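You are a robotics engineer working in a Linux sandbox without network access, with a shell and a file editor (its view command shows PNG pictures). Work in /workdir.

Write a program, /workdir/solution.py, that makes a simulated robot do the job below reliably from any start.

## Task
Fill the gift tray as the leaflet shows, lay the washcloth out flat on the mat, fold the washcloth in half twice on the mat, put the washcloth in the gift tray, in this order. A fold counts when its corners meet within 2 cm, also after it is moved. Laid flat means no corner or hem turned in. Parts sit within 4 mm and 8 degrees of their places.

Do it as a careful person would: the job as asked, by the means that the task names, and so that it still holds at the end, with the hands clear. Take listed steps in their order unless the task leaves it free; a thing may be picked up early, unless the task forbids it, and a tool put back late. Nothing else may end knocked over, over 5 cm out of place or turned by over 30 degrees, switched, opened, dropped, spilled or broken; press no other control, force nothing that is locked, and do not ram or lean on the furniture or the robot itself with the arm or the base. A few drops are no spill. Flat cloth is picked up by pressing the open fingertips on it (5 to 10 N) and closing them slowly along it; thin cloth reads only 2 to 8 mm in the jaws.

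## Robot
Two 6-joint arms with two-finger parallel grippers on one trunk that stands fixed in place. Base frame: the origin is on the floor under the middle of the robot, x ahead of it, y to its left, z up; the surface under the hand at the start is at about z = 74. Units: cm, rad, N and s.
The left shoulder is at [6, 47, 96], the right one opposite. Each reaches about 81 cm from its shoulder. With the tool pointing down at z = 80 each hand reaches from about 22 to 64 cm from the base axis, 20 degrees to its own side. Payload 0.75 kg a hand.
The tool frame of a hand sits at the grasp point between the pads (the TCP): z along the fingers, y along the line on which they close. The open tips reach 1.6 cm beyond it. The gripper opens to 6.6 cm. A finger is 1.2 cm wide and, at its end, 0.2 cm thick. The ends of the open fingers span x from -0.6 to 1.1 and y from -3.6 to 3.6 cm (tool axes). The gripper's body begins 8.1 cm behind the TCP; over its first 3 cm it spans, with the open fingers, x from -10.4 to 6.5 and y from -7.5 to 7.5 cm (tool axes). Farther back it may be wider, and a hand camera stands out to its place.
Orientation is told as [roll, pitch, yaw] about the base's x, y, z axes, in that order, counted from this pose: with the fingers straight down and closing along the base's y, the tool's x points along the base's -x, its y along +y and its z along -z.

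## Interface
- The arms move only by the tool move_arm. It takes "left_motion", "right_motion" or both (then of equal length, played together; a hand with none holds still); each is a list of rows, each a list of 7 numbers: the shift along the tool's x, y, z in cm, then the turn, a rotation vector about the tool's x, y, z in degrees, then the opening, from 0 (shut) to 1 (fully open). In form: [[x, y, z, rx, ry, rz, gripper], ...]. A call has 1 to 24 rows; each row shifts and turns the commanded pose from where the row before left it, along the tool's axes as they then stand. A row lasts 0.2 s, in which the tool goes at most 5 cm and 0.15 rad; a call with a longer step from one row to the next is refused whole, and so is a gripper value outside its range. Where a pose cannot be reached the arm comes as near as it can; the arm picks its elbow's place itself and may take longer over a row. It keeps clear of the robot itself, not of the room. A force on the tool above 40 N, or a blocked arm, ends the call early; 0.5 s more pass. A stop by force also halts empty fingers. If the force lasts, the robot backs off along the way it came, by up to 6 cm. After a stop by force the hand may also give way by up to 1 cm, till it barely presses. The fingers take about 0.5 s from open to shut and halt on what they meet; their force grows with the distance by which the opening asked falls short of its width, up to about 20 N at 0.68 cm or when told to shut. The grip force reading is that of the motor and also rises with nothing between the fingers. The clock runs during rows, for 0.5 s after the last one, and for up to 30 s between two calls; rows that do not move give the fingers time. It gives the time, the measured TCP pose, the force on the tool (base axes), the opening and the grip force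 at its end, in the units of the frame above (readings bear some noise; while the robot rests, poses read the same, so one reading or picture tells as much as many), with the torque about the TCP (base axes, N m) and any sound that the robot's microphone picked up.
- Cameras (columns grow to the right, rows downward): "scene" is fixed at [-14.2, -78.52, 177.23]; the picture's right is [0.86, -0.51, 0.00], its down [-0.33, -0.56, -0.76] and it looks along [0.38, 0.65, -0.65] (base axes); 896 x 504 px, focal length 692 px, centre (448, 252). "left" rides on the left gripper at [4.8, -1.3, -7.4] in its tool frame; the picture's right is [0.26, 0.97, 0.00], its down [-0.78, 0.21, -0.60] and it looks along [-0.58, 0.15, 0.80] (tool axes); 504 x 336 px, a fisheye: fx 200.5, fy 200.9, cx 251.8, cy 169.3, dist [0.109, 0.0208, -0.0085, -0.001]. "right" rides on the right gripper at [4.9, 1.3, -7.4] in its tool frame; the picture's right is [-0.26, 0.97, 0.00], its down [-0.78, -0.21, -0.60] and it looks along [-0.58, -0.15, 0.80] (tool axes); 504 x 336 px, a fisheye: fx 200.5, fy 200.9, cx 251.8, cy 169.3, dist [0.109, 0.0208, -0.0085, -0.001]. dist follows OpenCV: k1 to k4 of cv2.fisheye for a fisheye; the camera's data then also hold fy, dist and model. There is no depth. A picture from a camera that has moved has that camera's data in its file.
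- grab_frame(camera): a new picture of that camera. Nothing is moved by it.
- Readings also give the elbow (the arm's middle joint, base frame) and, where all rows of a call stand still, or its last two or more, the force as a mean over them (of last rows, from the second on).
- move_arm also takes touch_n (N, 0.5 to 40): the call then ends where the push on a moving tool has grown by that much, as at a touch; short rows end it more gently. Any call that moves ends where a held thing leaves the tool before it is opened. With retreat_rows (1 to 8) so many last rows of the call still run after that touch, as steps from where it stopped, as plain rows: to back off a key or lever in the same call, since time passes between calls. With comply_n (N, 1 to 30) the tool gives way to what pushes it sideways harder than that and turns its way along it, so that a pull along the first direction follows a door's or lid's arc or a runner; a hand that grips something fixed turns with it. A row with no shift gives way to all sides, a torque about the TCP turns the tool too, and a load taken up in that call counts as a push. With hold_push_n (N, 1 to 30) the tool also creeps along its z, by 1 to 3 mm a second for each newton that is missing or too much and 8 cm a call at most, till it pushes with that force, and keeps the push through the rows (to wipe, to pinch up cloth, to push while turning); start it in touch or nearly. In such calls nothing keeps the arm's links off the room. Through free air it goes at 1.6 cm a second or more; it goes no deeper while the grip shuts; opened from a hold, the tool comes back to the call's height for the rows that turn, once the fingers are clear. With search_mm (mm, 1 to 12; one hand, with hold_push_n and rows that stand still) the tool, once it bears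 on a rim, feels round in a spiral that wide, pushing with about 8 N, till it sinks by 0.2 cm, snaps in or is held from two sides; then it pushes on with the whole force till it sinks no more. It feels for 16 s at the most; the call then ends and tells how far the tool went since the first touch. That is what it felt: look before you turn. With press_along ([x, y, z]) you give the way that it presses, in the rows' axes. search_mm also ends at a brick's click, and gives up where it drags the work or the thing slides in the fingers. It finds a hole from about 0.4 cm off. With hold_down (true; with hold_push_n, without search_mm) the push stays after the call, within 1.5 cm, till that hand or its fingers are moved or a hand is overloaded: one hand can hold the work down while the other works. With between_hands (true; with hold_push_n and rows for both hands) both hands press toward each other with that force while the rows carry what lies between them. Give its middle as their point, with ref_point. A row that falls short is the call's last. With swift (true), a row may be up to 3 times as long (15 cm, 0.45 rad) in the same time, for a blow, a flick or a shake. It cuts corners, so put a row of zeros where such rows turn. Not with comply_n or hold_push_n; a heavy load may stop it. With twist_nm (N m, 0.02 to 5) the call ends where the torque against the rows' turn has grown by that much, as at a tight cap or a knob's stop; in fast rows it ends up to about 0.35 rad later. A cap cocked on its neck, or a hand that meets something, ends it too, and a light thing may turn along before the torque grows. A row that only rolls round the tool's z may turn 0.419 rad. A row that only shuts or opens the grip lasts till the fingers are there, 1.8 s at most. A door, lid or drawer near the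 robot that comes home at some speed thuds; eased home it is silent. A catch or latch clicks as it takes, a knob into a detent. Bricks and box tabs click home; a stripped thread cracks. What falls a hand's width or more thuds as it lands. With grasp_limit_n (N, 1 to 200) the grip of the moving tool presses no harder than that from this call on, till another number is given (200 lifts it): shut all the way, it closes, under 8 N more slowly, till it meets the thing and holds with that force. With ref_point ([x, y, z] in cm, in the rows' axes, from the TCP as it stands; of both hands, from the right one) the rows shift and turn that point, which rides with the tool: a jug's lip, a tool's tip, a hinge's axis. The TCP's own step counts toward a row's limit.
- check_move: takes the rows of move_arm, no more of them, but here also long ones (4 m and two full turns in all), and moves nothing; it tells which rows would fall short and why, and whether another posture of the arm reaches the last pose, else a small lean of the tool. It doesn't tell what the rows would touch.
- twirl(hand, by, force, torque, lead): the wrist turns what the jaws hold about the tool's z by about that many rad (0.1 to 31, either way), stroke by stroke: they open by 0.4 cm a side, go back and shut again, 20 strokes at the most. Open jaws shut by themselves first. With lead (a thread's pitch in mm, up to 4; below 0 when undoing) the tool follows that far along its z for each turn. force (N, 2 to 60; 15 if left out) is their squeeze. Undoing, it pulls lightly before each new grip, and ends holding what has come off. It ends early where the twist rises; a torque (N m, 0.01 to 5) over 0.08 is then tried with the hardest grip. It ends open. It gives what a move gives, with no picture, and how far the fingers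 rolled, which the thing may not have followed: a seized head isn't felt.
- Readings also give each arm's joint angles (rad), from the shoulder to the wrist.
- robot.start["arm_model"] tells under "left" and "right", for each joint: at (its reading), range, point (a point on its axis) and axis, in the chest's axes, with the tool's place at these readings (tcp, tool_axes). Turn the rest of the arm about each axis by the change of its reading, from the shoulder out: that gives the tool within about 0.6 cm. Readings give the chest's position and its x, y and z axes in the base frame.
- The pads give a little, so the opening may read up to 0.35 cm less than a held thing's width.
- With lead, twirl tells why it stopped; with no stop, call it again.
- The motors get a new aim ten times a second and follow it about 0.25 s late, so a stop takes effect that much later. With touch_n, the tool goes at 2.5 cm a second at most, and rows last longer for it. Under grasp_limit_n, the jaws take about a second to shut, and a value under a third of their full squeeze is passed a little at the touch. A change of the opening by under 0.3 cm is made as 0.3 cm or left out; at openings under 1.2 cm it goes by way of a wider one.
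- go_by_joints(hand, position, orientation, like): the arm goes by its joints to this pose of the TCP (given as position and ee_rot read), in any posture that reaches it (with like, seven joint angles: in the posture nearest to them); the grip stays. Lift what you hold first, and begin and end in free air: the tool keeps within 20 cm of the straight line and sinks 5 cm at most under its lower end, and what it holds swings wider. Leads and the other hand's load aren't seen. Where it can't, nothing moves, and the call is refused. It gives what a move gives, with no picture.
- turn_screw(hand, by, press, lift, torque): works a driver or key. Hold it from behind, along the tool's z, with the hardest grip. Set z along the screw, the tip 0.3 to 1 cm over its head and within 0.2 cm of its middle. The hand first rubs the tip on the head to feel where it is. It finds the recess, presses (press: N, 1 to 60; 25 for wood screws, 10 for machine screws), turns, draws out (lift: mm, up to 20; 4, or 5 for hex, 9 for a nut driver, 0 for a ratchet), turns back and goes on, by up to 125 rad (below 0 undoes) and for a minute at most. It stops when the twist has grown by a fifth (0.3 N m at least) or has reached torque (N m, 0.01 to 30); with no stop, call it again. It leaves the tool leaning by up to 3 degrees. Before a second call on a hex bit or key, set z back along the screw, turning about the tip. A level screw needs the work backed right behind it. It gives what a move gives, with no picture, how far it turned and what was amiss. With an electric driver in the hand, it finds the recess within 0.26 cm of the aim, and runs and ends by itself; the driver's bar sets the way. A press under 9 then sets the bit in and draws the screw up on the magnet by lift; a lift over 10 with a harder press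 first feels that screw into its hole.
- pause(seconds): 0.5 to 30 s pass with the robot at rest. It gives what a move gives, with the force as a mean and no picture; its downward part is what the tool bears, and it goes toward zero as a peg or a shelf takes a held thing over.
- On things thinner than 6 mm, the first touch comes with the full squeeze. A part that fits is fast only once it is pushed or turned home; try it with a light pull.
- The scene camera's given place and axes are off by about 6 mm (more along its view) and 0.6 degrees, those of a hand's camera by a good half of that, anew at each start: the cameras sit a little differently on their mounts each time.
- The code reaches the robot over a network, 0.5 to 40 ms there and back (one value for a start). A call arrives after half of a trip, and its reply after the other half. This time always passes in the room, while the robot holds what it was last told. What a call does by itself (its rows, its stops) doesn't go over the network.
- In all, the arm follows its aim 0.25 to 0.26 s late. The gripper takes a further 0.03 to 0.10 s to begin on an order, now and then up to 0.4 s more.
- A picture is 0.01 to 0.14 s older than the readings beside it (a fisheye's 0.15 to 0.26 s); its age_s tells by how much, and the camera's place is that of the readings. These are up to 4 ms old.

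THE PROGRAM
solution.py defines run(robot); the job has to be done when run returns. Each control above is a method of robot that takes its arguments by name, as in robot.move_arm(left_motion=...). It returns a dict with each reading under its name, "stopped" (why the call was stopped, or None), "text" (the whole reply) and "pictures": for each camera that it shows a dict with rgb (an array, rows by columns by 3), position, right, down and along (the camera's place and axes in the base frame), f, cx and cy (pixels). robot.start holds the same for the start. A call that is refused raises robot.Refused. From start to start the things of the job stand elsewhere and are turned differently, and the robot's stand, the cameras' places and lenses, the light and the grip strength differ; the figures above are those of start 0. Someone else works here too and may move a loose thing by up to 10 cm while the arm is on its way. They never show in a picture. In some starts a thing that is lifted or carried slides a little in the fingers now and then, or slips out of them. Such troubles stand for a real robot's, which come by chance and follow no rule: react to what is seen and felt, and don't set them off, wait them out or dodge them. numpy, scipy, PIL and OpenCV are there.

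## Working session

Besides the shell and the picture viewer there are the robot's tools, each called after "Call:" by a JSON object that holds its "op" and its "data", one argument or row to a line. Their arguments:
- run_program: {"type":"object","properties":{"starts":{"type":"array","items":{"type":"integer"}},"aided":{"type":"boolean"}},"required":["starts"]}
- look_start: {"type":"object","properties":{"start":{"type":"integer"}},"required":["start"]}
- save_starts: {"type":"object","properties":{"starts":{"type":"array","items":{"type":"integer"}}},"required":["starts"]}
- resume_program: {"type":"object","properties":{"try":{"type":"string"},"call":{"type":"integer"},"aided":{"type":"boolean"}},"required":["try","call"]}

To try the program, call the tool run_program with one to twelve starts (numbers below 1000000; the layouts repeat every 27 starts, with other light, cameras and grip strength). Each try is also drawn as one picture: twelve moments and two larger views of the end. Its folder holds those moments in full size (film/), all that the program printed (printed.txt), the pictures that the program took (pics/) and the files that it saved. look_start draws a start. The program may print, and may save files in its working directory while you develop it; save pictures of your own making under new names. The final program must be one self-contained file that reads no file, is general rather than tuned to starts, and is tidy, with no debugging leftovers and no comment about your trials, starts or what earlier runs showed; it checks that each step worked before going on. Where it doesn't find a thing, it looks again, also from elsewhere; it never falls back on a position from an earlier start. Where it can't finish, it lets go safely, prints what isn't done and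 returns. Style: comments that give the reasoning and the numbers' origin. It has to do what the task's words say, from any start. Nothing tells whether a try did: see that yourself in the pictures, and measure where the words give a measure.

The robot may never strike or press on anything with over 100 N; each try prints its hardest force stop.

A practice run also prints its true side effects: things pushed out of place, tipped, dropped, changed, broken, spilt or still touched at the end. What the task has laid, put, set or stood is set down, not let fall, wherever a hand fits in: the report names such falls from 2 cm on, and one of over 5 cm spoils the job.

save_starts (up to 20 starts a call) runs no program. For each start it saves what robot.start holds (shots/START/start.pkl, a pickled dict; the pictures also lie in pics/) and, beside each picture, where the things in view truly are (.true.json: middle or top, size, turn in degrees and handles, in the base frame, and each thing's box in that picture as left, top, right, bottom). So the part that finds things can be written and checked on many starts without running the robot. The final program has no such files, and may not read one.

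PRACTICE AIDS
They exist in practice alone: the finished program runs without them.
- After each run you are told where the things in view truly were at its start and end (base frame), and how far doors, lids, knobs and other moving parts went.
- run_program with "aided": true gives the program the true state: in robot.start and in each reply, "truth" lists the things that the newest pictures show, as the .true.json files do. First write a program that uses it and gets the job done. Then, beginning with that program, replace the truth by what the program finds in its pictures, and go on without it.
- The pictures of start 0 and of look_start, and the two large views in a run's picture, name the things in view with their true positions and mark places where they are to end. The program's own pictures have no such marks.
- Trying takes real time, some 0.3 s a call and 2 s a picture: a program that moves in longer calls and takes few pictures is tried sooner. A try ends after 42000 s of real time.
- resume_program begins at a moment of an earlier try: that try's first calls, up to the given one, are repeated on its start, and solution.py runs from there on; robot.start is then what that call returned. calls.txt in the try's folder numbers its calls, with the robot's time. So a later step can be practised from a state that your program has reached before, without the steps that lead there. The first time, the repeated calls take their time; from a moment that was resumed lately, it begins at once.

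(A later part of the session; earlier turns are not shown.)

```bash
cd /workdir; cat src/e_bench.py
```

```text
# ---------------------------------------------------------------------------
# Looking for things, moving among them, taking them and setting them down
# ---------------------------------------------------------------------------

def hand_solids(width, margin):
    """Fingers and body of a hand; the camera stands out at the body's front."""
    return finger_solids(width, margin) + [
        box_solid((-10.4 - margin, -7.5 - margin, -25), (6.5 + margin, 7.5 + margin, -8.1 + margin)),
        box_solid((2, -3.5, -12), (7.0 + margin, 3.5, -6.5 + margin))]


def inside(points, solids):
    return np.any([(points @ solid[:, :3].T <= solid[:, 3]).all(-1) for solid in solids], axis=0)


def backed(M, distance):
    return M @ pose((0, 0, -distance))


class Grip:
    """A way to hold a thing: a point between the fingertips in its frame, the
    direction (yaw) in which the jaws close, what they then read and how far they open
    before, a tilt about the line of closing, and how far the tips reach past the point."""

    def __init__(self, point, closing, width, opening, tilt=0.0, bite=0.0):
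        R = rot(np.radians(tilt) * heading(closing)) @ spin(closing - 90) @ DOWN_AXES
        self.tool = pose(point - R @ (TIPS - UP * bite), R)
        self.width, self.opening, self.cost = width, opening, 0.0


# For each shape, best first: the height of the fingertips above its foot, the
# direction of closing, its width there and the opening. In its place the insert
# stands 1.1 cm above the rim, and the gifts have neighbours along x, but for the
# soap, which has the card along y. The tips end 1.3 cm or more above the insert.
GRIPS = {INSERT: [(2.1, 90, 5.8, 6.6)], REST: [(0.9, 90, 3.2, 5.0)],
         CARD: [(3.4, 90, 0.25, 3.0), (4.6, 0, 6.0, 6.6)], SOAP: [(2.9, 0, 6.0, 6.6), (2.9, 90, 2.2, 4.2)],
         CANDLE: [(2.9, 90, 4.2, 6.2)], BOTTLE: [(3.3, 90, 3.2, 5.2)], BALM: [(3.6, 90, 1.7, 3.8)]}


def grips(shape, places):
    """The grips with level jaws and fingers from above at all of a thing's places,
    the most upright first. Past 50 degrees the hand's body would touch the table."""
    found = []
    for rank, (height, closing, width, opening) in enumerate(GRIPS[shape]):
        # On a thing that lies, the tips reach past its middle as far as the table allows.
        room = apply(places[0], UP * height)[2] - apply(places[0], shape.points)[:, 2].min()
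        for flip, tilt in itertools.product((0, 180), range(-90, 91, 5)):
            lean = lean_of(places[0] @ Grip(UP * height, closing + flip, width, opening, tilt).tool)
            bite = min(0.9, room - 0.15 - np.sin(np.radians(lean))) * (lean_of(places[0]) > 45)
            grip = Grip(UP * height, closing + flip, width, opening, tilt, max(0.0, bite))
            tools = [place @ grip.tool for place in places]
            grip.cost = max(map(lean_of, tools)) / 10 + 10 * rank
            if all(M[2, 2] < 0 and lean_of(M) <= 51 and abs(M[2, 1]) < 0.4 for M in tools):
                found.append(grip)
    return sorted(found, key=lambda grip: grip.cost)


# The arm strays by 2 to 3 mm even on a short way, and the seats leave 1.5 to 2 mm
# in all. So a part comes in tilted and short of its seat: its low side dips in,
# meets the far wall and draws the light tray along, till the high side drops in too.
# The slopes along x and y (degrees) are about two thirds of those that would jam.
ENTRY_SLOPES = {INSERT: (3, 4.5), CARD: (6, 12), SOAP: (7, 7), CANDLE: (10, 10), BOTTLE: (13, 13), BALM: (18, 18)}
ENTRY_SHORT, ENTRY_PAST = 0.28, 0.2


class Entry:
    """A sweep of a part over its seat in a level direction, in the axes of the seat's rim."""

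    def __init__(self, shape, way):
        self.way = np.sign(way) if shape.period else unit(way)
        self.slope = np.radians(ENTRY_SLOPES[shape]) * self.way[:2]
        self.start = -ENTRY_SHORT * self.way
        dips = np.abs(self.slope) * shape.size[:2] / 2
        # A block goes across first, so that its long sides guide it while it goes along.
        self.legs = [self.way * (0, 1, 0), self.way * (1, 0, 0)] if shape.period else [self.way]
        # The height of the foot's middle when it lands, and of its high side above that.
        self.landing, self.dip = (dips[0] - dips[1], dips[0]) if shape.period else (0.0, norm(dips))

    def at(self, place, z, shares=(1, 1)):
        return pose(place * (1, 1, 0) + UP * z, rot(np.cross(UP, np.r_[self.slope * shares, 0])))


# The share of a thing's edge points that a true fit has at least, where it is not 0.45.
LEAST_SHARE = {TRAY: 0.3, CARD: 0.3, INSERT: 0.55}


class Bench(Body):
    """The robot with what it knows of its table."""

    def __init__(self, robot):
        super().__init__(robot)
        self.things = {shape: Thing(shape) for shape in (TRAY, INSERT, REST, CARD, SOAP, CANDLE, BOTTLE, BALM)}
        self.mat = None
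        self.cloth_points = np.zeros((0, 3))

    def known(self, *but):
        return [thing for thing in self.things.values() if thing.offset is not None and thing not in but]

    def load(self, arm):
        return [thing for thing in self.known() if thing.rides_on(arm)]

    def busy(self, arm):
        """Whether a hand holds a thing, or up to four layers of cloth."""
        return bool(self.load(arm)) or (arm.opening == 0 and 0.12 < arm.width < 1.5)

    def floor(self, point):
        on_mat = np.abs(apply(inv(self.mat), point)[:2]).max() < MAT_HALF
        return MAT_TOP if on_mat else TABLE

    def other(self, arm):
        return self.right if arm is self.left else self.left

    def nearest(self, point):
        return self.left if point[1] > 0 else self.right

    # ---- moving

    def obstacles(self, *but):
        return np.vstack([np.zeros((0, 3))] + [thing.points for thing in self.known(*but)])

    @staticmethod
    def clashes(M, solids, points):
        """Whether solids in the tool frame would hold any of the points at the pose M."""
        return inside(apply(inv(M), points[norm(points - M[:3, 3]) < 22]), solids).any()

    def solids(self, arm, width, margin):
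        """The hand and a box round each thing that it carries, in the tool frame."""
        solids = hand_solids(width, margin)
        for thing in self.load(arm):
            to_thing = inv(thing.pose) @ arm.tool
            box = box_solid(thing.shape.low - margin, thing.shape.high + margin)
            solids.append(np.c_[box[:, :3] @ to_thing[:3, :3], box[:, 3] - box[:, :3] @ to_thing[:3, 3]])
        return solids

    def move(self, arm, *path, **options):
        arrived = super().move(arm, *path, **options)
        self.check_hold(arm)
        return arrived

    def travel(self, arm, goal, opening=None, speed=25.0):
        """Goes up, across and down to a pose. A load goes no higher than it takes to
        clear the things on the way: what slips from a low hand does not fall far."""
        self.make_way(self.other(arm), goal)
        load, start = self.load(arm), arm.tool
        solids = self.solids(arm, max(arm.width, opening or 0), 0.8)
        points = np.vstack([self.obstacles(*load), self.cloth_points])
        lowest = min(start[2, 3], goal[2, 3]) if load else TABLE + 12
        for z in lowest + np.arange(0, 24):
            ends = [M if z <= M[2, 3] else arm.leaning(raised(M, z - M[2, 3])) for M in (start, goal)]
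            joints = [arm.solve(M, WRIST_REACH + 0.7) for M in ends]
            if any(q is None for q in joints):
                continue
            way = [pose(ends[0][:3, 3] + share * (ends[1] - ends[0])[:3, 3],
                        arm.true(joints[0] + share * (joints[1] - joints[0]))[:3, :3])
                   for share in np.linspace(0, 1, 24)[1:-1]]
            # Under way the arm sags by up to 1.5 cm more than where it comes to rest.
            sags = [min(1.5, *(norm((M - end)[:2, 3]) / 3 for end in ends)) for M in way]
            if not any(self.clashes(raised(M, -sag), solids, points) or arm.meets_plate(M) for M, sag in zip(way, sags)):
                break
        path = [M for M, plain in zip(ends, (start, goal)) if M is not plain] + [goal]
        if not self.move(arm, *path, speed=speed, opening=opening):
            raise Lost(f"the {arm.name} hand was stopped on its way")

    def parking(self, arm):
        return arm.reaching((30, arm.side * 38, 102), -arm.side * 50, 10)

    def rise(self, arm):
        """Lifts a low hand straight up, clear of all that stands on the table."""
        above = arm.leaning(raised(arm.tool, TABLE + 13 - arm.tool[2, 3]))
        if arm.tool[2, 3] < TABLE + 11.5 and arm.can(above):
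            self.move(arm, above)

    def make_way(self, arm, goal):
        """Parks an empty hand if it is within 32 cm of where the other one is going."""
        near = arm.side * (arm.tool[1, 3] - goal[1, 3]) < 32
        if near and not self.busy(arm) and norm(arm.tool[:3, 3] - self.parking(arm)[:3, 3]) > 3:
            self.rise(arm)
            self.move(arm, self.parking(arm), speed=25)

    # ---- looking

    def area(self):
        """The table within reach; it ends 2.4 cm before the mat, and 70 cm either side of its middle."""
        x, y = self.mat[:2, 3]
        return (x - MAT_HALF - 1.4, max(-72, y - 66)), (68, min(60, y + 66))

    def survey(self, turn=0.0):
        """Pictures of the whole table from three distances a side. A loaded hand stays."""
        arms = [arm for arm in self.arms if not self.busy(arm)]
        views = [self.look(arm) for arm in self.arms if arm not in arms]
        for arm in arms:
            self.rise(arm)
        for x, z, tilt in ((26, 103, 0), (37, 104, 4), (45, 102, 16)):
            paths = {arm: [arm.reaching((x, arm.side * (31 - turn / 3), z), -arm.side * turn, tilt)] for arm in arms}
            self.move_both(paths, 25, {arm: FULL_OPEN for arm in arms})
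            views += [self.look(arm) for arm in arms]
        return views

    def views_of(self, arm, point, distance):
        """Pictures of a place from two sides, for depth."""
        views = []
        for turn, ahead in ((-35, 0), (35, 14)):
            M = arm.viewing(point, distance, arm.azimuth(point) + turn, 0, ahead)
            if M is not None:
                aside = shifted(M, heading(arm.azimuth(point) + 90) * turn * distance / 130)
                self.travel(arm, aside if arm.can(aside) else M, FULL_OPEN)
                views.append(self.look(arm))
        return views

    def spot(self, thing, views, area, fallen=False):
        """Searches pictures for a thing; True if it is there."""
        floors = [TABLE + 0.25]
        insert = self.things[INSERT]
        if thing.shape in POCKETS and insert.carrier is self.things[TRAY]:
            floors += [insert.pose[2, 3] + INSERT_TOP - depth for depth in (0, POCKET_DEPTH)]
        if thing.shape is CARD:
            floors.append(TABLE + 0.9)   # in its rest
        riders = [other for other in self.known() if other.rides_on(thing)]
        last, seat = None if thing.offset is None else thing.pose, None
        host = self.things[TRAY] if thing is insert else insert
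        if thing.shape in SEATS and last is not None and host.rides_on(self.things[TRAY]) | (thing is insert):
            seat = host.pose @ SEATS[thing.shape]
            seat = seat if norm((seat - last)[:2, 3]) < 3 else None
        M = search(thing.shape, views, self.known(thing, *riders), area, floors, last, seat, fallen)
        if M is None:
            return False
        if thing.offset is not None and thing.shape.period < 360 and M[2, 2] > 0.9:
            # Of the turns that look alike, the one nearest to the last known is meant.
            change = yaw_of(thing.pose) - yaw_of(M)
            M = M @ upright(0, 0, 0, change - (wrap(change, 180) if thing.shape.period else 0))
        support = self.support(thing, M)
        if lean_of(M) > 60:   # the pictures tell the height of a lying thing less well than its floor does
            floor = support.pose[2, 3] + TRAY_FLOOR if support else self.floor(M[:3, 3])
            M = raised(M, max(0.0, floor - apply(M, thing.shape.points)[:, 2].min()))
        thing.settle(M, support)
        if thing.shape is TRAY and insert.seated:
            any(self.refit(insert, view) for view in views)
        return True

    def support(self, thing, M):
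        """The thing that another one stands in, if any."""
        for shape in (INSERT, REST, TRAY) if thing.shape in POCKETS else (TRAY,) if thing.shape is INSERT else ():
            host = self.things[shape]
            if host.offset is not None and (np.abs(apply(inv(host.pose), M[:3, 3])[:2]) < shape.size[:2] / 2).all():
                return host
        return None

    def around(self, place):
        low, high = self.area()
        return np.maximum(place[:2] - 16, low), np.minimum(place[:2] + 16, high)

    def find(self, thing, places=(), fallen=False):
        """Looks for a thing round its last place, or closely at other likely places,
        and then over the whole table, twice. Returns the pictures that show it."""
        spots = [] if thing.offset is None else [(thing.middle, 30), (thing.middle, 19)]
        for place, distance in spots + [(place, 19) for place in places]:
            place = np.r_[place[:2], TABLE + 2]
            arm = self.nearest(place)
            if self.busy(arm):   # the other hand looks across, from well away
                arm, distance = self.other(arm), distance + 22
            views = self.views_of(arm, place, distance)
            if views and self.spot(thing, views, self.around(place), fallen):
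                return views
        for turn in (0, 60):
            views = self.survey(turn)
            if self.spot(thing, views, self.area(), fallen):
                return views
        raise Trouble(f"the {thing.name} was not found")

    def refit(self, thing, view, swivels=()):
        """Corrects a thing's pose by a close picture; False if it is not about there.
        A held thing is also tried as if it had swivelled in the jaws by so many degrees."""
        if thing.shape is CARD and isinstance(thing.carrier, Thing):
            thing = thing.carrier   # seen from above, a standing card is a mere line
        held = isinstance(thing.carrier, Arm)
        spread, axes = (HELD, view.tool) if held else (ASKEW if 5 < lean_of(thing.pose) < 85 else RESTING, None)
        reaches = (5.0, 11.0, 25.0)
        if thing.shape is TRAY:
            # From close by its pale, parallel edges are mistaken for one another, and
            # the pictures that found it are better. This one only confirms them.
            spread, reaches = np.array(RESTING) / 25, (3.5,)
        fits = []
        while len(fits) < len(reaches) and not any(fit[1] > 0.75 for fit in fits):
            fits.append(fit_shape(thing.shape, thing.pose, [view], self.known(thing), reaches[len(fits)], spread, axes))
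        M, share, count = max(fits, key=lambda fit: fit[1])
        for swivel in swivels:
            guess = view.tool @ pose(R=rot([0, np.radians(swivel), 0])) @ thing.offset
            fit = fit_shape(thing.shape, guess, [view], self.known(thing), 14.0, spread, axes)
            if fit[1] > share + 0.08:
                M, share, count = fit
        say("refit", thing.name, "held" * held, to_six(inv(thing.pose) @ M) * [1, 1, 1, 57, 57, 57], round(share, 2), count)
        if share < LEAST_SHARE.get(thing.shape, 0.45) or count < 20:
            return False
        if thing.shape is INSERT and thing.seated:
            # The insert is a close fit in the tray and far easier to see, so it places both.
            tray = M @ inv(BAY)
            thing.carrier.settle(upright(*tray[:2, 3], M[2, 3] - TRAY_FLOOR, yaw_of(tray)), None)
        else:
            thing.settle(M, thing.carrier)
        return True

    # ---- taking and setting down

    def riders(self, thing):
        return [other for other in self.known() if other.rides_on(thing)]

    def top(self, thing):
        return max(other.points[:, 2].max() for other in [thing] + self.riders(thing))

    def best_grip(self, arm, thing, *places):
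        """The cheapest grip that suits all the places, or None. Leaning costs, and so
        does a wrist near the end of its roll, which leaves no room to correct."""
        points, best = self.obstacles(thing, *self.riders(thing)), None
        for grip in grips(thing.shape, places):
            tools = [place @ grip.tool for place in places]
            if best and grip.cost >= best.cost:
                break
            if not all(arm.can(M, backed(M, 4)) for M in tools):
                continue
            if any(self.clashes(M, hand_solids(grip.opening if M is tools[0] else grip.width + 0.8, 0.1), points)
                   for M in tools):
                continue
            roll = max(abs(arm.solve(M)[5]) for M in tools)
            grip.cost += roll / 10 + 10 * max(0.0, roll - 2.7)
            if not best or grip.cost < best.cost:
                best = grip
        return best

    def check_hold(self, arm):
        """Raises Lost if the thing in a hand has slipped out: the jaws have closed."""
        for thing in self.load(arm):
            if thing.carrier is arm and arm.width < 0.5 * thing.held_width:
                thing.settle(thing.pose, None)
                raise Lost(f"the {thing.name} slipped out of the {arm.name} hand")

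    def close_on(self, arm, thing, grip, limit=200):
        """Brings the jaws round a thing and shuts them. Returns the tool's target."""
        depth = self.top(thing) - apply(thing.pose @ grip.tool, TIPS)[2]
        self.travel(arm, arm.leaning(backed(thing.pose @ grip.tool, depth + 2.5)), grip.opening)
        # The last look comes as late as it can, for the thing may have been moved.
        if not self.refit(thing, self.look(arm)):
            raise Lost(f"the {thing.name} is no longer where it was")
        target = thing.pose @ grip.tool
        self.move(arm, backed(target, depth + 0.7), speed=10)
        self.creep(arm, backed(target, depth + 0.5), TIPS, 0.15, 2)
        self.move(arm, target, speed=3, free=False, touch_n=20)
        say("take", thing.name, apply(inv(target), apply(arm.tool, TIPS)) - TIPS, arm.force)
        if (inv(target) @ arm.tool)[2, 3] > -0.6:
            self.grip(arm, 0, limit)
            say("width", arm.width, arm.squeeze)
            # The pads give by up to 0.35 cm.
            if max(grip.width - 0.5, grip.width / 3) < arm.width < grip.width + 0.25:
                return target
            self.grip(arm, grip.opening)
        self.move(arm, backed(target, depth + 2.0), speed=10)
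        raise Lost(f"the {arm.name} hand missed the {thing.name}")

    def take(self, arm, thing, goal):
        """Grips a thing so that it can be set down at the goal, and lifts it clear."""
        grip = self.best_grip(arm, thing, thing.pose, goal)
        if grip is None:
            raise Lost(f"the {arm.name} hand has no grip on the {thing.name}")
        target = self.close_on(arm, thing, grip)
        # A thing that stands in a seat must leave it straight up.
        lift = 2.4 if thing.carrier in (self.things[REST], self.things[INSERT]) else 1.5
        # Closing centres the thing between the pads, and squares it to them.
        slide = (inv(arm.tool) @ target)[:3, 3] * (1, 0, 1)
        thing.settle(arm.tool @ pose(slide) @ inv(grip.tool), arm)
        thing.held_width = arm.width
        self.move(arm, raised(target, lift), speed=8)

    def let_go(self, arm, thing, carrier):
        """Opens the jaws by no more than neighbours allow, and backs off."""
        thing.settle(thing.pose, carrier)
        self.grip(arm, min(arm.width + 1.4, FULL_OPEN))
        self.move(arm, arm.leaning(backed(arm.tool, self.top(thing) - apply(arm.tool, TIPS)[2] + 2.5)), speed=12)

    def hover(self, arm, thing, goal):
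        """Carries a thing to a pose and sees how it now sits in the jaws."""
        self.travel(arm, goal @ inv(thing.offset), speed=18)
        view = self.look(arm)
        self.check_hold(arm)
        self.refit(thing, view)
        return view

    def set_down(self, arm, thing, goal):
        self.hover(arm, thing, raised(goal, 1.5))
        self.move(arm, raised(goal, -0.25) @ inv(thing.offset), speed=6, free=False)
        say("set down", thing.name, to_six(inv(goal) @ thing.pose), arm.force)
        self.let_go(arm, thing, None)
        thing.settle(shifted(goal, (thing.pose - goal)[:3, 3] * (1, 1, 0)), None)

    def lookout(self, arm, thing, host, mouth):
        """A place near a seat's mouth from where the held thing leaves edges of the
        host in view, both lengthwise and across. Near and low places are preferred."""
        solids, points = self.solids(arm, arm.width, 0.6), self.obstacles(thing)
        stand_in, choices = Thing(thing.shape), [(0.0, (0, 0, 7))]
        for offset in itertools.product((0, -5, 5), (4, -4, 10), (2.5, 7)):
            stand_in.settle(mouth @ pose(offset), None)
            M = stand_in.pose @ inv(thing.offset)
            if arm.can(M) and not self.clashes(M, solids, points):
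                edges = visible_edges(host.shape, host.pose, arm.view.moved_to(M), self.known(host, thing) + [stand_in])
                shown = min(45, *np.abs(edges[:, 3:5]).sum(0))
                choices.append((shown - norm(offset) / 2 - 2 * offset[2], offset))
        return mouth @ pose(max(choices)[1])

    def entries(self, arm, thing, host, mouth):
        """The sweeps that the arm can make without touching the parts nearby. It
        strays most along its reach, so those that go that way come first."""
        inward = host.pose[:3, :3].T @ heading(arm.azimuth(mouth[:3, 3]) + 180) * (1, 1, 0)
        solids, points, found = hand_solids(arm.width, 0.15), self.obstacles(thing), []
        for turn in (0, 180, 90, 270):
            way = spin(turn) @ inward
            if thing.shape is INSERT:
                way[1] = 1.0   # toward the end wall, not the small stops
            entry = Entry(thing.shape, way)
            tools = [mouth @ M @ inv(thing.offset) for M in (entry.at(entry.start, 1.0), entry.at(0.4 * entry.way, -0.5))]
            if arm.can(*tools) and not any(self.clashes(M, solids, points) for M in tools):
                found.append(entry)
        return found

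    def sweep(self, arm, thing, mouth, entry, depth):
        """Works a held part into its seat; True if it went all the way down."""
        def go(place, z, shares, speed=1.5):
            self.move(arm, mouth @ entry.at(place, z, shares) @ inv(thing.offset), speed=speed, free=False)
            say("sweep", np.r_[place[:2], z], to_six(inv(mouth) @ thing.pose) * [1, 1, 1, 57, 57, 57], arm.force)
            return (inv(mouth) @ thing.pose)[:3, 3]

        above = mouth @ entry.at(entry.start, entry.dip + 0.5) @ inv(thing.offset)
        self.travel(arm, raised(above, 0.7), speed=12)
        self.move(arm, above, speed=4)
        self.creep(arm, above, thing.offset[:3, 3], 0.15, 2)
        say("way", entry.way)
        # The arm gives by 1 cm to 8 N, and a part that hangs by one end swivels in the jaws
        # from 5 N on. So the aim lies only 3 mm below the part, and runs ahead of it
        # till friction is overcome.
        aim, shares = entry.start, (1, 1)
        foot = go(aim, entry.landing - 0.3, shares, 2)
        rim = max(0.0, foot[2] - entry.landing)
        for leg in entry.legs:
            if leg is not entry.legs[0]:
                foot = go(aim + 0.2 * entry.legs[0], rim - entry.landing - 0.25, shares)
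                aim, shares = foot + 0.1 * entry.legs[0], (1, 0)
            for lead in (0.3, 0.7, 1.1):
                aim = aim + leg * (ENTRY_PAST + lead - aim @ leg)
                foot = go(aim, max(foot[2] - 0.25, -0.7), shares)
                if foot @ leg > ENTRY_PAST - 0.05:
                    break
        # It keeps pushing on, tilted, till the high side is well below the rim.
        for z in (0.55, 0.85):
            aim = aim + 0.25 * entry.way
            foot = go(aim, rim - entry.dip - z, shares)
            if foot[2] < rim - entry.dip - 0.25:
                foot = go(foot, min(foot[2] - 0.3, -1.1), (0, 0), 2)
                return go(foot, -depth - 0.4, (0, 0), 3)[2] < rim + 0.45 - depth
        return False

    def fit_in(self, arm, thing, host, seat, depth, tries):
        """Puts a held thing into its seat (a pose in the host), so deep below a rim.
        False if it would not go in; it is then still held."""
        def mouth():
            return host.pose @ raised(seat, depth)

        for attempt in range(tries):
            view = self.hover(arm, thing, self.lookout(arm, thing, host, mouth()))
            if not self.refit(host, view):
                self.find(self.things[TRAY])
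                self.refit(host, self.hover(arm, thing, self.lookout(arm, thing, host, mouth())))
            entries = self.entries(arm, thing, host, mouth())
            if not entries:
                break
            if self.sweep(arm, thing, mouth(), entries[attempt % len(entries)], depth):
                # The tray has come along: the seat is where the part is.
                tray = self.things[TRAY]
                tray.settle(shifted(tray.pose, (thing.pose - host.pose @ seat)[:3, 3] * (1, 1, 0)), None)
                self.let_go(arm, thing, host)
                thing.settle(host.pose @ seat, host)
                return True
            # It may have swivelled, so it comes out with room to spare and is looked at.
            height = mouth()[2, 3] + 1.0 + thing.shape.size[0] / 10 - thing.pose[2, 3]
            self.move(arm, arm.leaning(raised(arm.tool, height)), speed=6)
            self.refit(thing, self.look(arm), (-10, 10, -20, 20, -30, 30))
        return False

    def persist(self, thing, step, tries=5):
        """Runs a step on a thing; after a failed grasp it finds the thing and starts over."""
        for _ in range(tries):
            try:
                return step()
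            except Lost as reason:
                say("LOST", reason)
                # It may have been moved along with what it stands in.
                tray, rest = self.things[TRAY], self.things[REST]
                if thing.rides_on(tray):
                    self.find(tray)
                sought = rest if thing.rides_on(rest) else thing
                if not isinstance(sought.carrier, Arm):
                    self.find(sought)
        raise Trouble(f"the {thing.name} could not be handled")
```

```bash
cd /workdir; cat src/f_tray.py
```

```text
# ---------------------------------------------------------------------------
# Filling the tray
# ---------------------------------------------------------------------------

GIFTS = (SOAP, CANDLE, BOTTLE, BALM)
CLOTH_PLACE = np.array([0.0, -3.3, TRAY_FLOOR])   # the middle of the tray's free part


class Packer(Bench):
    """Steps 1 to 5 of the leaflet."""

    def take_stock(self, views):
        """Finds all the rigid things, and the room that the cloth takes."""
        views = self.survey() + views
        low, high = self.area()
        tray, rest, card = (self.things[shape] for shape in (TRAY, REST, CARD))
        for shape in (TRAY, INSERT) + GIFTS:
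            if not self.spot(self.things[shape], views, (low, high)):
                # From afar a bright picture may wash a gift out against the tray's floor.
                self.find(self.things[shape], apply(tray.pose, [(0, -5, 0), (0, 5, 0)]) if shape in GIFTS else ())
        # The tray looks the same from both ends, but the gifts leave the insert's bay free.
        if np.mean([apply(inv(tray.pose), self.things[shape].middle)[1] for shape in GIFTS]) > 0:
            places = {shape: self.things[shape].pose for shape in GIFTS}
            tray.settle(tray.pose @ upright(0, 0, 0, 180), None)
            for shape, place in places.items():
                self.things[shape].settle(place, self.things[shape].carrier)
        for shape in GIFTS:
            self.face(self.things[shape], yaw_of(tray.pose))
        # The rest is of the tray's wood, so it is sought beside the tray.
        if not self.spot(rest, views, ((low[0], tray.points[:, 1].max() + 2), high)):
            self.find(rest)
        # The card stands 0.8 cm above the rest's foot, with its print (its -y) to the front.
        self.face(rest, -90)
        card.settle(rest.pose @ pose((0, 0, 0.8)), rest)
        self.cloth_points = cloth_hull(views, (low, high))

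    @staticmethod
    def face(thing, yaw):
        """Of the turns of a standing thing that look alike, takes the nearest to a yaw."""
        if thing.pose[2, 2] > 0.9:
            change = yaw - yaw_of(thing.pose)
            turn = change - (wrap(change, thing.shape.period) if thing.shape.period else 0)
            thing.settle(thing.pose @ upright(0, 0, 0, turn), thing.carrier)

    def tray_shift(self):
        """The least shift that takes the tray off the mat, leaves a hand room between the mat
        and the gifts, and brings all that is to be done in the tray within easy reach, but
        takes it no nearer to the leaflet behind the mat."""
        tray, arm = self.things[TRAY].pose, self.right
        outline = apply(tray, TRAY.edges(None)[::3, :3])
        work = apply(tray, [(-8.3, 10.2, 0), (8.3, 10.2, 0), (-5, -8, 0), (5, -8, 0)])

        def depth_behind_mat(points):
            return points[np.abs(points[:, 1] - self.mat[1, 3]) < 36, 0].max(initial=0)

        def off_mat(points):
            return np.abs(apply(inv(self.mat), points)[:, :2]).max(1).min() - MAT_HALF

        def cost(shift):
            reach = norm((work + shift - arm.shoulder)[:, :2])
            faults = [2.5 - off_mat(outline + shift), 9 - off_mat(work[:2] + shift),
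                      28 - reach.min(), reach.max() - 55, 27 - (work + shift)[:, 0].min(),
                      depth_behind_mat(outline + shift) - max(56, depth_behind_mat(outline)),
                      self.area()[0][1] - (outline + shift)[:, 1].min()]
            return norm(shift) + 10 * np.maximum(faults, 0).sum()

        return min(level_grid((-14, -28), (12, 8), 1.0, 0.0).reshape(-1, 3), key=cost)

    def clear_mat(self):
        """Draws the tray aside by its wall, if it is in the way or out of reach."""
        tray, arm = self.things[TRAY], self.right
        shift = self.tray_shift()
        say("tray shift", shift)
        if norm(shift) < 1.5:
            return
        shift = shift + unit(shift)   # the arm trails, and the tray may turn a little
        points, way = self.obstacles(tray), tray.pose[:3, :3].T @ unit(shift)
        choices = []
        for *point, dx, dy, _ in polyline(rectangle(0, 0, 20.6, 27.0, TRAY_RIM - 1.2), 0.5):
            beside_stop = abs(point[1] - 6.9) < 2
            if beside_stop or min(10.3 - abs(point[0]), 13.5 - abs(point[1]), key=lambda gap: gap < 0.1) < 2:
                continue
            for flip in (90, 270):
                grip = Grip(np.array(point), bearing((dx, dy)) + flip, 0.6, 2.6)
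                M = tray.pose @ grip.tool
                # Drawn along a line through its middle, the tray does not turn.
                cost = abs(np.cross(point, way)[2]) + 3 * (point @ way < 0) + abs(wrap(yaw_of(M) - 180)) / 200
                choices.append((cost, len(choices), grip, M))
        for _, _, grip, M in sorted(choices):
            if arm.can(M, backed(M, 4), shifted(M, shift)) and not self.clashes(M, hand_solids(grip.opening, 0.3), points):
                break
        else:
            raise Trouble("the tray cannot be drawn off the mat")
        self.drag(arm, tray, grip, shift)
        if norm(self.tray_shift()) > 2.5:
            raise Lost("the tray is not yet clear of the mat")

    def drag(self, arm, thing, grip, shift, limit=200):
        """Draws a thing, with what it stands in, over the table."""
        target = self.close_on(arm, thing, grip, limit)
        self.move(arm, shifted(target, shift), speed=6, free=False)
        base = thing.carrier or thing
        base.settle(shifted(base.pose, (arm.tool - target)[:3, 3] * (1, 1, 0)), None)
        self.let_go(arm, thing, thing.carrier)
        self.find(base)

    def shoving(self, thing, place, way, gap):
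        """The pose in which both fingertips are about to push a block across its length:
        in the insert's widest pocket, or else behind it. They lean so that the hand stays on
        the side away from the robot's plate."""
        wall = (*POCKETS[SOAP], 0) if thing.shape is INSERT else (0, 0, 0)
        wall = apply(place, wall) + way * (1.15 if thing.shape is INSERT else -thing.shape.size[1] / 2)
        outward = way * np.sign(way[0])
        point = wall - way * (0.65 + gap) + UP * (thing.shape.size[2] - 0.9)
        return self.left.hand(point, bearing(outward), 20, bearing(-outward), TIPS)

    def shove(self, thing, goal):
        arm = self.left
        way = thing.pose[:3, 1] * np.sign(thing.pose[:3, 1] @ (goal - thing.pose)[:3, 3])
        self.travel(arm, raised(self.shoving(thing, thing.pose, way, 0.5), 4), 3.6)
        if not self.refit(thing, self.look(arm)):
            raise Lost(f"the {thing.name} is no longer where it was")
        way = thing.pose[:3, 1] * np.sign(thing.pose[:3, 1] @ way)
        start, end = self.shoving(thing, thing.pose, way, 0.5), shifted(thing.pose, (goal - thing.pose)[:3, 3] @ way * way)
        self.move(arm, raised(start, 1.6), speed=8)
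        self.creep(arm, raised(start, 1.4), TIPS, 0.15, 2)
        # Fingers that land on the block's top draw it along by friction.
        self.move(arm, start, speed=2, free=False, touch_n=9)
        self.move(arm, raised(self.shoving(thing, end, way, -0.4), min(0.5, arm.tool[2, 3] - start[2, 3])), speed=5, free=False)
        self.move(arm, shifted(arm.tool, -0.4 * way), shifted(arm.tool, 5 * UP - 0.4 * way), speed=10)
        thing.settle(end, None)
        self.find(thing)

    def free_at(self, thing, place, margin):
        """Whether a thing would stand there with so much room round it."""
        points = np.vstack([self.obstacles(thing, *self.riders(thing)), self.cloth_points])
        own = apply(place, thing.shape.points[::7])
        return cdist(own[:, :2], points[:, :2]).min() > margin

    def meeting_place(self, arm, thing, stance, next_grip):
        """A free place between the arms where one of them can set a thing down in a
        stance, so that both this grip and the next are easy; None if there is none."""
        def stretch(spot):
            return max(norm(spot - side.shoulder[:2]) for side in self.arms) + 8 / (spot[0] - 26)

        found = []
        for x, y in sorted(itertools.product(range(30, 47, 4), range(-16, 9, 4)), key=stretch):
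            for turn in (0, 30, -30, 60, -60, 90, -90, 120, -120, 150, -150, 180):
                place = upright(x, y, self.floor((x, y, 0)), yaw_of(thing.pose) + turn) @ stance
                first = self.free_at(thing, place, 3.5) and self.best_grip(arm, thing, thing.pose, place)
                second = first and next_grip(place)
                if second:
                    found.append((first.cost + second.cost + abs(turn) / 300, len(found), place))
                    if found[-1][0] < 0.8:
                        return place
            if len(found) > 5:
                break
        return min(found)[2] if found else None

    def carry(self, arm, thing, goal):
        if thing.carrier is not arm:
            self.take(arm, thing, goal)
        self.set_down(arm, thing, goal)

    def within_reach(self, thing, place, outward):
        """Moves a place away from the robot till the left hand could grip a thing
        there from above, and a little more, since a pushed thing falls short."""
        grip = Grip(UP * GRIPS[thing.shape][0][0], 90, 0, 0).tool
        for step in np.arange(0, 12, 0.5):
            M = shifted(place, outward * (step - 0.8))
            if any(self.left.can(M @ upright(0, 0, 0, turn) @ grip) for turn in (0, 180)):
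                break
        return shifted(place, outward * step)

    def off_plate(self, thing):
        """Gets the insert or the rest out from beside the plate, where no hand can close on it."""
        arm, outward = self.left, thing.pose[:3, 1] * np.sign(thing.pose[0, 1])
        place = self.within_reach(thing, shifted(thing.pose, outward * 1.5), outward)
        if thing.shape is REST:
            # There is no room for the fingers behind it, but its card can be held. The grip is
            # gentle and low, or the rest would tip, and by the faces as soon as they are in reach.
            card, shift = self.things[CARD], (place - thing.pose)[:3, 3]
            options = [Grip(UP * 2.7, closing + flip, width, opening, tilt) for _, closing, width, opening in GRIPS[CARD]
                       for tilt in (0, 15, -15, 25, -25) for flip in (0, 180)]
            for grip in options:
                M = card.pose @ grip.tool
                if arm.can(shifted(M, -0.7 * outward), backed(M, 7), shifted(M, shift)):
                    return self.drag(arm, card, grip, shift, 8)
            raise Trouble("the card rest cannot be reached")
        grip = self.best_grip(arm, thing, place)
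        in_the_way = self.clashes(self.shoving(thing, place, outward, 0), hand_solids(3.6, 1.5), self.obstacles(thing))
        if in_the_way or not (self.free_at(thing, place, 1.5) and grip and grip.cost < 2.5):
            self.persist(self.things[REST], lambda: self.bring(CARD))
        if not self.best_grip(arm, thing, thing.pose):
            self.shove(thing, place)

    def stand_up(self, thing):
        """Stands a fallen gift up. The hand has to lean by 45 degrees before and after,
        so a gift that lies among other things is first laid down in the open."""
        def erect(place):
            middle = apply(place, thing.shape.middle)
            turn = rot(unit(np.cross(place[:3, 2], UP)) * np.arccos(place[2, 2]))
            return pose((*middle[:2], self.floor(middle)), turn @ place[:3, :3])

        def next_grip(place):
            return self.best_grip(self.right, thing, place, erect(place))

        if thing.carrier is not None or not next_grip(thing.pose):
            stance = max(thing.shape.stances, key=lambda M: abs(M[2, :3] @ thing.pose[2, :3]))
            if stance[2, :3] @ thing.pose[2, :3] < 0:   # it lies on the opposite side
                stance = stance @ upright(0, 0, 0, 180)
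            arms = [arm for arm in (self.right, self.left) if self.best_grip(arm, thing, thing.pose)]
            place = self.meeting_place(arms[0], thing, stance, next_grip) if arms else None
            if place is None:
                raise Lost(f"the fallen {thing.name} cannot be gripped")
            self.carry(arms[0], thing, place)
            self.find(thing)
        self.carry(self.right, thing, erect(thing.pose))
        self.find(thing)

    def bring(self, shape):
        """Passes a part on till the right hand can take it straight to its seat.
        The card cannot stand alone, so it comes in its rest."""
        thing, goal = self.things[shape], self.things[TRAY].pose @ BAY
        goal = goal if shape is INSERT else goal @ SEATS[shape]
        load = thing.carrier if thing.carrier is self.things[REST] else thing
        if shape in GIFTS and lean_of(thing.pose) > 60 and thing.carrier not in self.arms:
            self.stand_up(thing)

        def last_grip(place):
            return self.best_grip(self.right, thing, place @ inv(load.pose) @ thing.pose, goal)

        grip = thing.carrier is self.right or last_grip(load.pose)
        if grip is True or grip and grip.cost < 3.5:
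            return
        if load.shape is REST and self.rest_home is None:
            self.rest_home = load.pose
        for _ in range(3 if load.shape in (INSERT, REST) and load.carrier is None else 0):
            if not any(self.best_grip(arm, load, load.pose) for arm in self.arms):
                self.off_plate(load)
        for arm in [load.carrier] if load.carrier in self.arms else self.arms:
            place = self.best_grip(arm, load, load.pose) and self.meeting_place(arm, load, np.eye(4), last_grip)
            if place is not None:
                return self.carry(arm, load, place)
        raise Lost(f"the {thing.name} cannot be brought within reach")

    def seated(self, shape, views):
        """Whether pictures show a part level, down in its seat and within 3 mm of its middle.
        The insert may have drawn the tray along; there is no other place within 1.2 cm
        where it could lie on the tray's floor."""
        thing, host = self.things[shape], self.things[TRAY if shape is INSERT else INSERT]
        seat = host.pose @ SEATS[shape]
        M, share, _ = max((fit_shape(shape, seat, views, self.known(thing), reach, (0.5, 0.5, 0.3, 0.03, 0.03, 0.1))
                           for reach in (5.0, 12.0)), key=lambda fit: fit[1])
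        miss = to_six(inv(seat) @ M)
        say("seated", shape.name, miss * [1, 1, 1, 57, 57, 57], round(share, 2))
        return (share > LEAST_SHARE.get(shape, 0.4) and norm(miss[:2]) < (1.2 if shape is INSERT else 0.3)
                and abs(miss[2]) < 0.45 and norm(miss[3:]) < np.radians(6))

    def pack(self, shape):
        """Takes a part with the right hand and puts it into its seat."""
        arm, thing, tray = self.right, self.things[shape], self.things[TRAY]
        host = tray if shape is INSERT else self.things[INSERT]
        self.bring(shape)
        if thing.carrier is not arm:
            if shape is INSERT:
                self.find(tray)   # once it is held, the insert hides most of the tray
            self.origin = thing.pose
            self.take(arm, thing, host.pose @ SEATS[shape])
        depth, tries = (TRAY_RIM - TRAY_FLOOR, 1) if shape is INSERT else (POCKET_DEPTH, 8 if shape is CARD else 4)
        if not self.fit_in(arm, thing, host, SEATS[shape], depth, tries):
            if shape is not CARD:   # the card cannot stand by itself
                self.set_down(arm, thing, self.origin)
            raise Lost(f"the {thing.name} would not go into the {host.name}")
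        # From above, a leaning part looks much like an upright one, so it is seen from the side too.
        views = [self.look(arm)]
        for side in (-8, 8):
            aside = arm.leaning(shifted(arm.tool, side * host.pose[:3, 1] + 2 * UP))
            if len(views) < 2 and arm.can(aside):
                self.travel(arm, aside)
                views.append(self.look(arm))
        for again in (False, True):
            if again:
                views = self.views_of(arm, thing.middle, 22)
            if host is not tray and views:
                self.refit(host, views[0])
            thing.seated = bool(views) and self.seated(shape, views)
            if thing.seated:
                self.refit(self.things[INSERT], views[0])
                return
        raise Lost(f"the {thing.name} is not in its seat")

    def return_rest(self):
        """Puts the rest back where it stood; the last bit toward the plate it is pushed."""
        rest, home = self.things[REST], self.rest_home
        if home is not None and norm((rest.pose - home)[:2, 3]) > 6.5:
            outward = home[:3, 1] * np.sign(home[0, 1])
            self.carry(self.left, rest, self.within_reach(rest, home, outward))
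        if home is not None and norm((rest.pose - home)[:2, 3]) > 2.5:
            self.shove(rest, home)

    def fill_tray(self):
        things = self.things
        self.rest_home = self.origin = None
        self.persist(things[TRAY], self.clear_mat)
        for shape in (INSERT, CARD) + GIFTS:
            self.persist(things[shape], lambda: self.pack(shape))
        self.persist(things[REST], self.return_rest)
```

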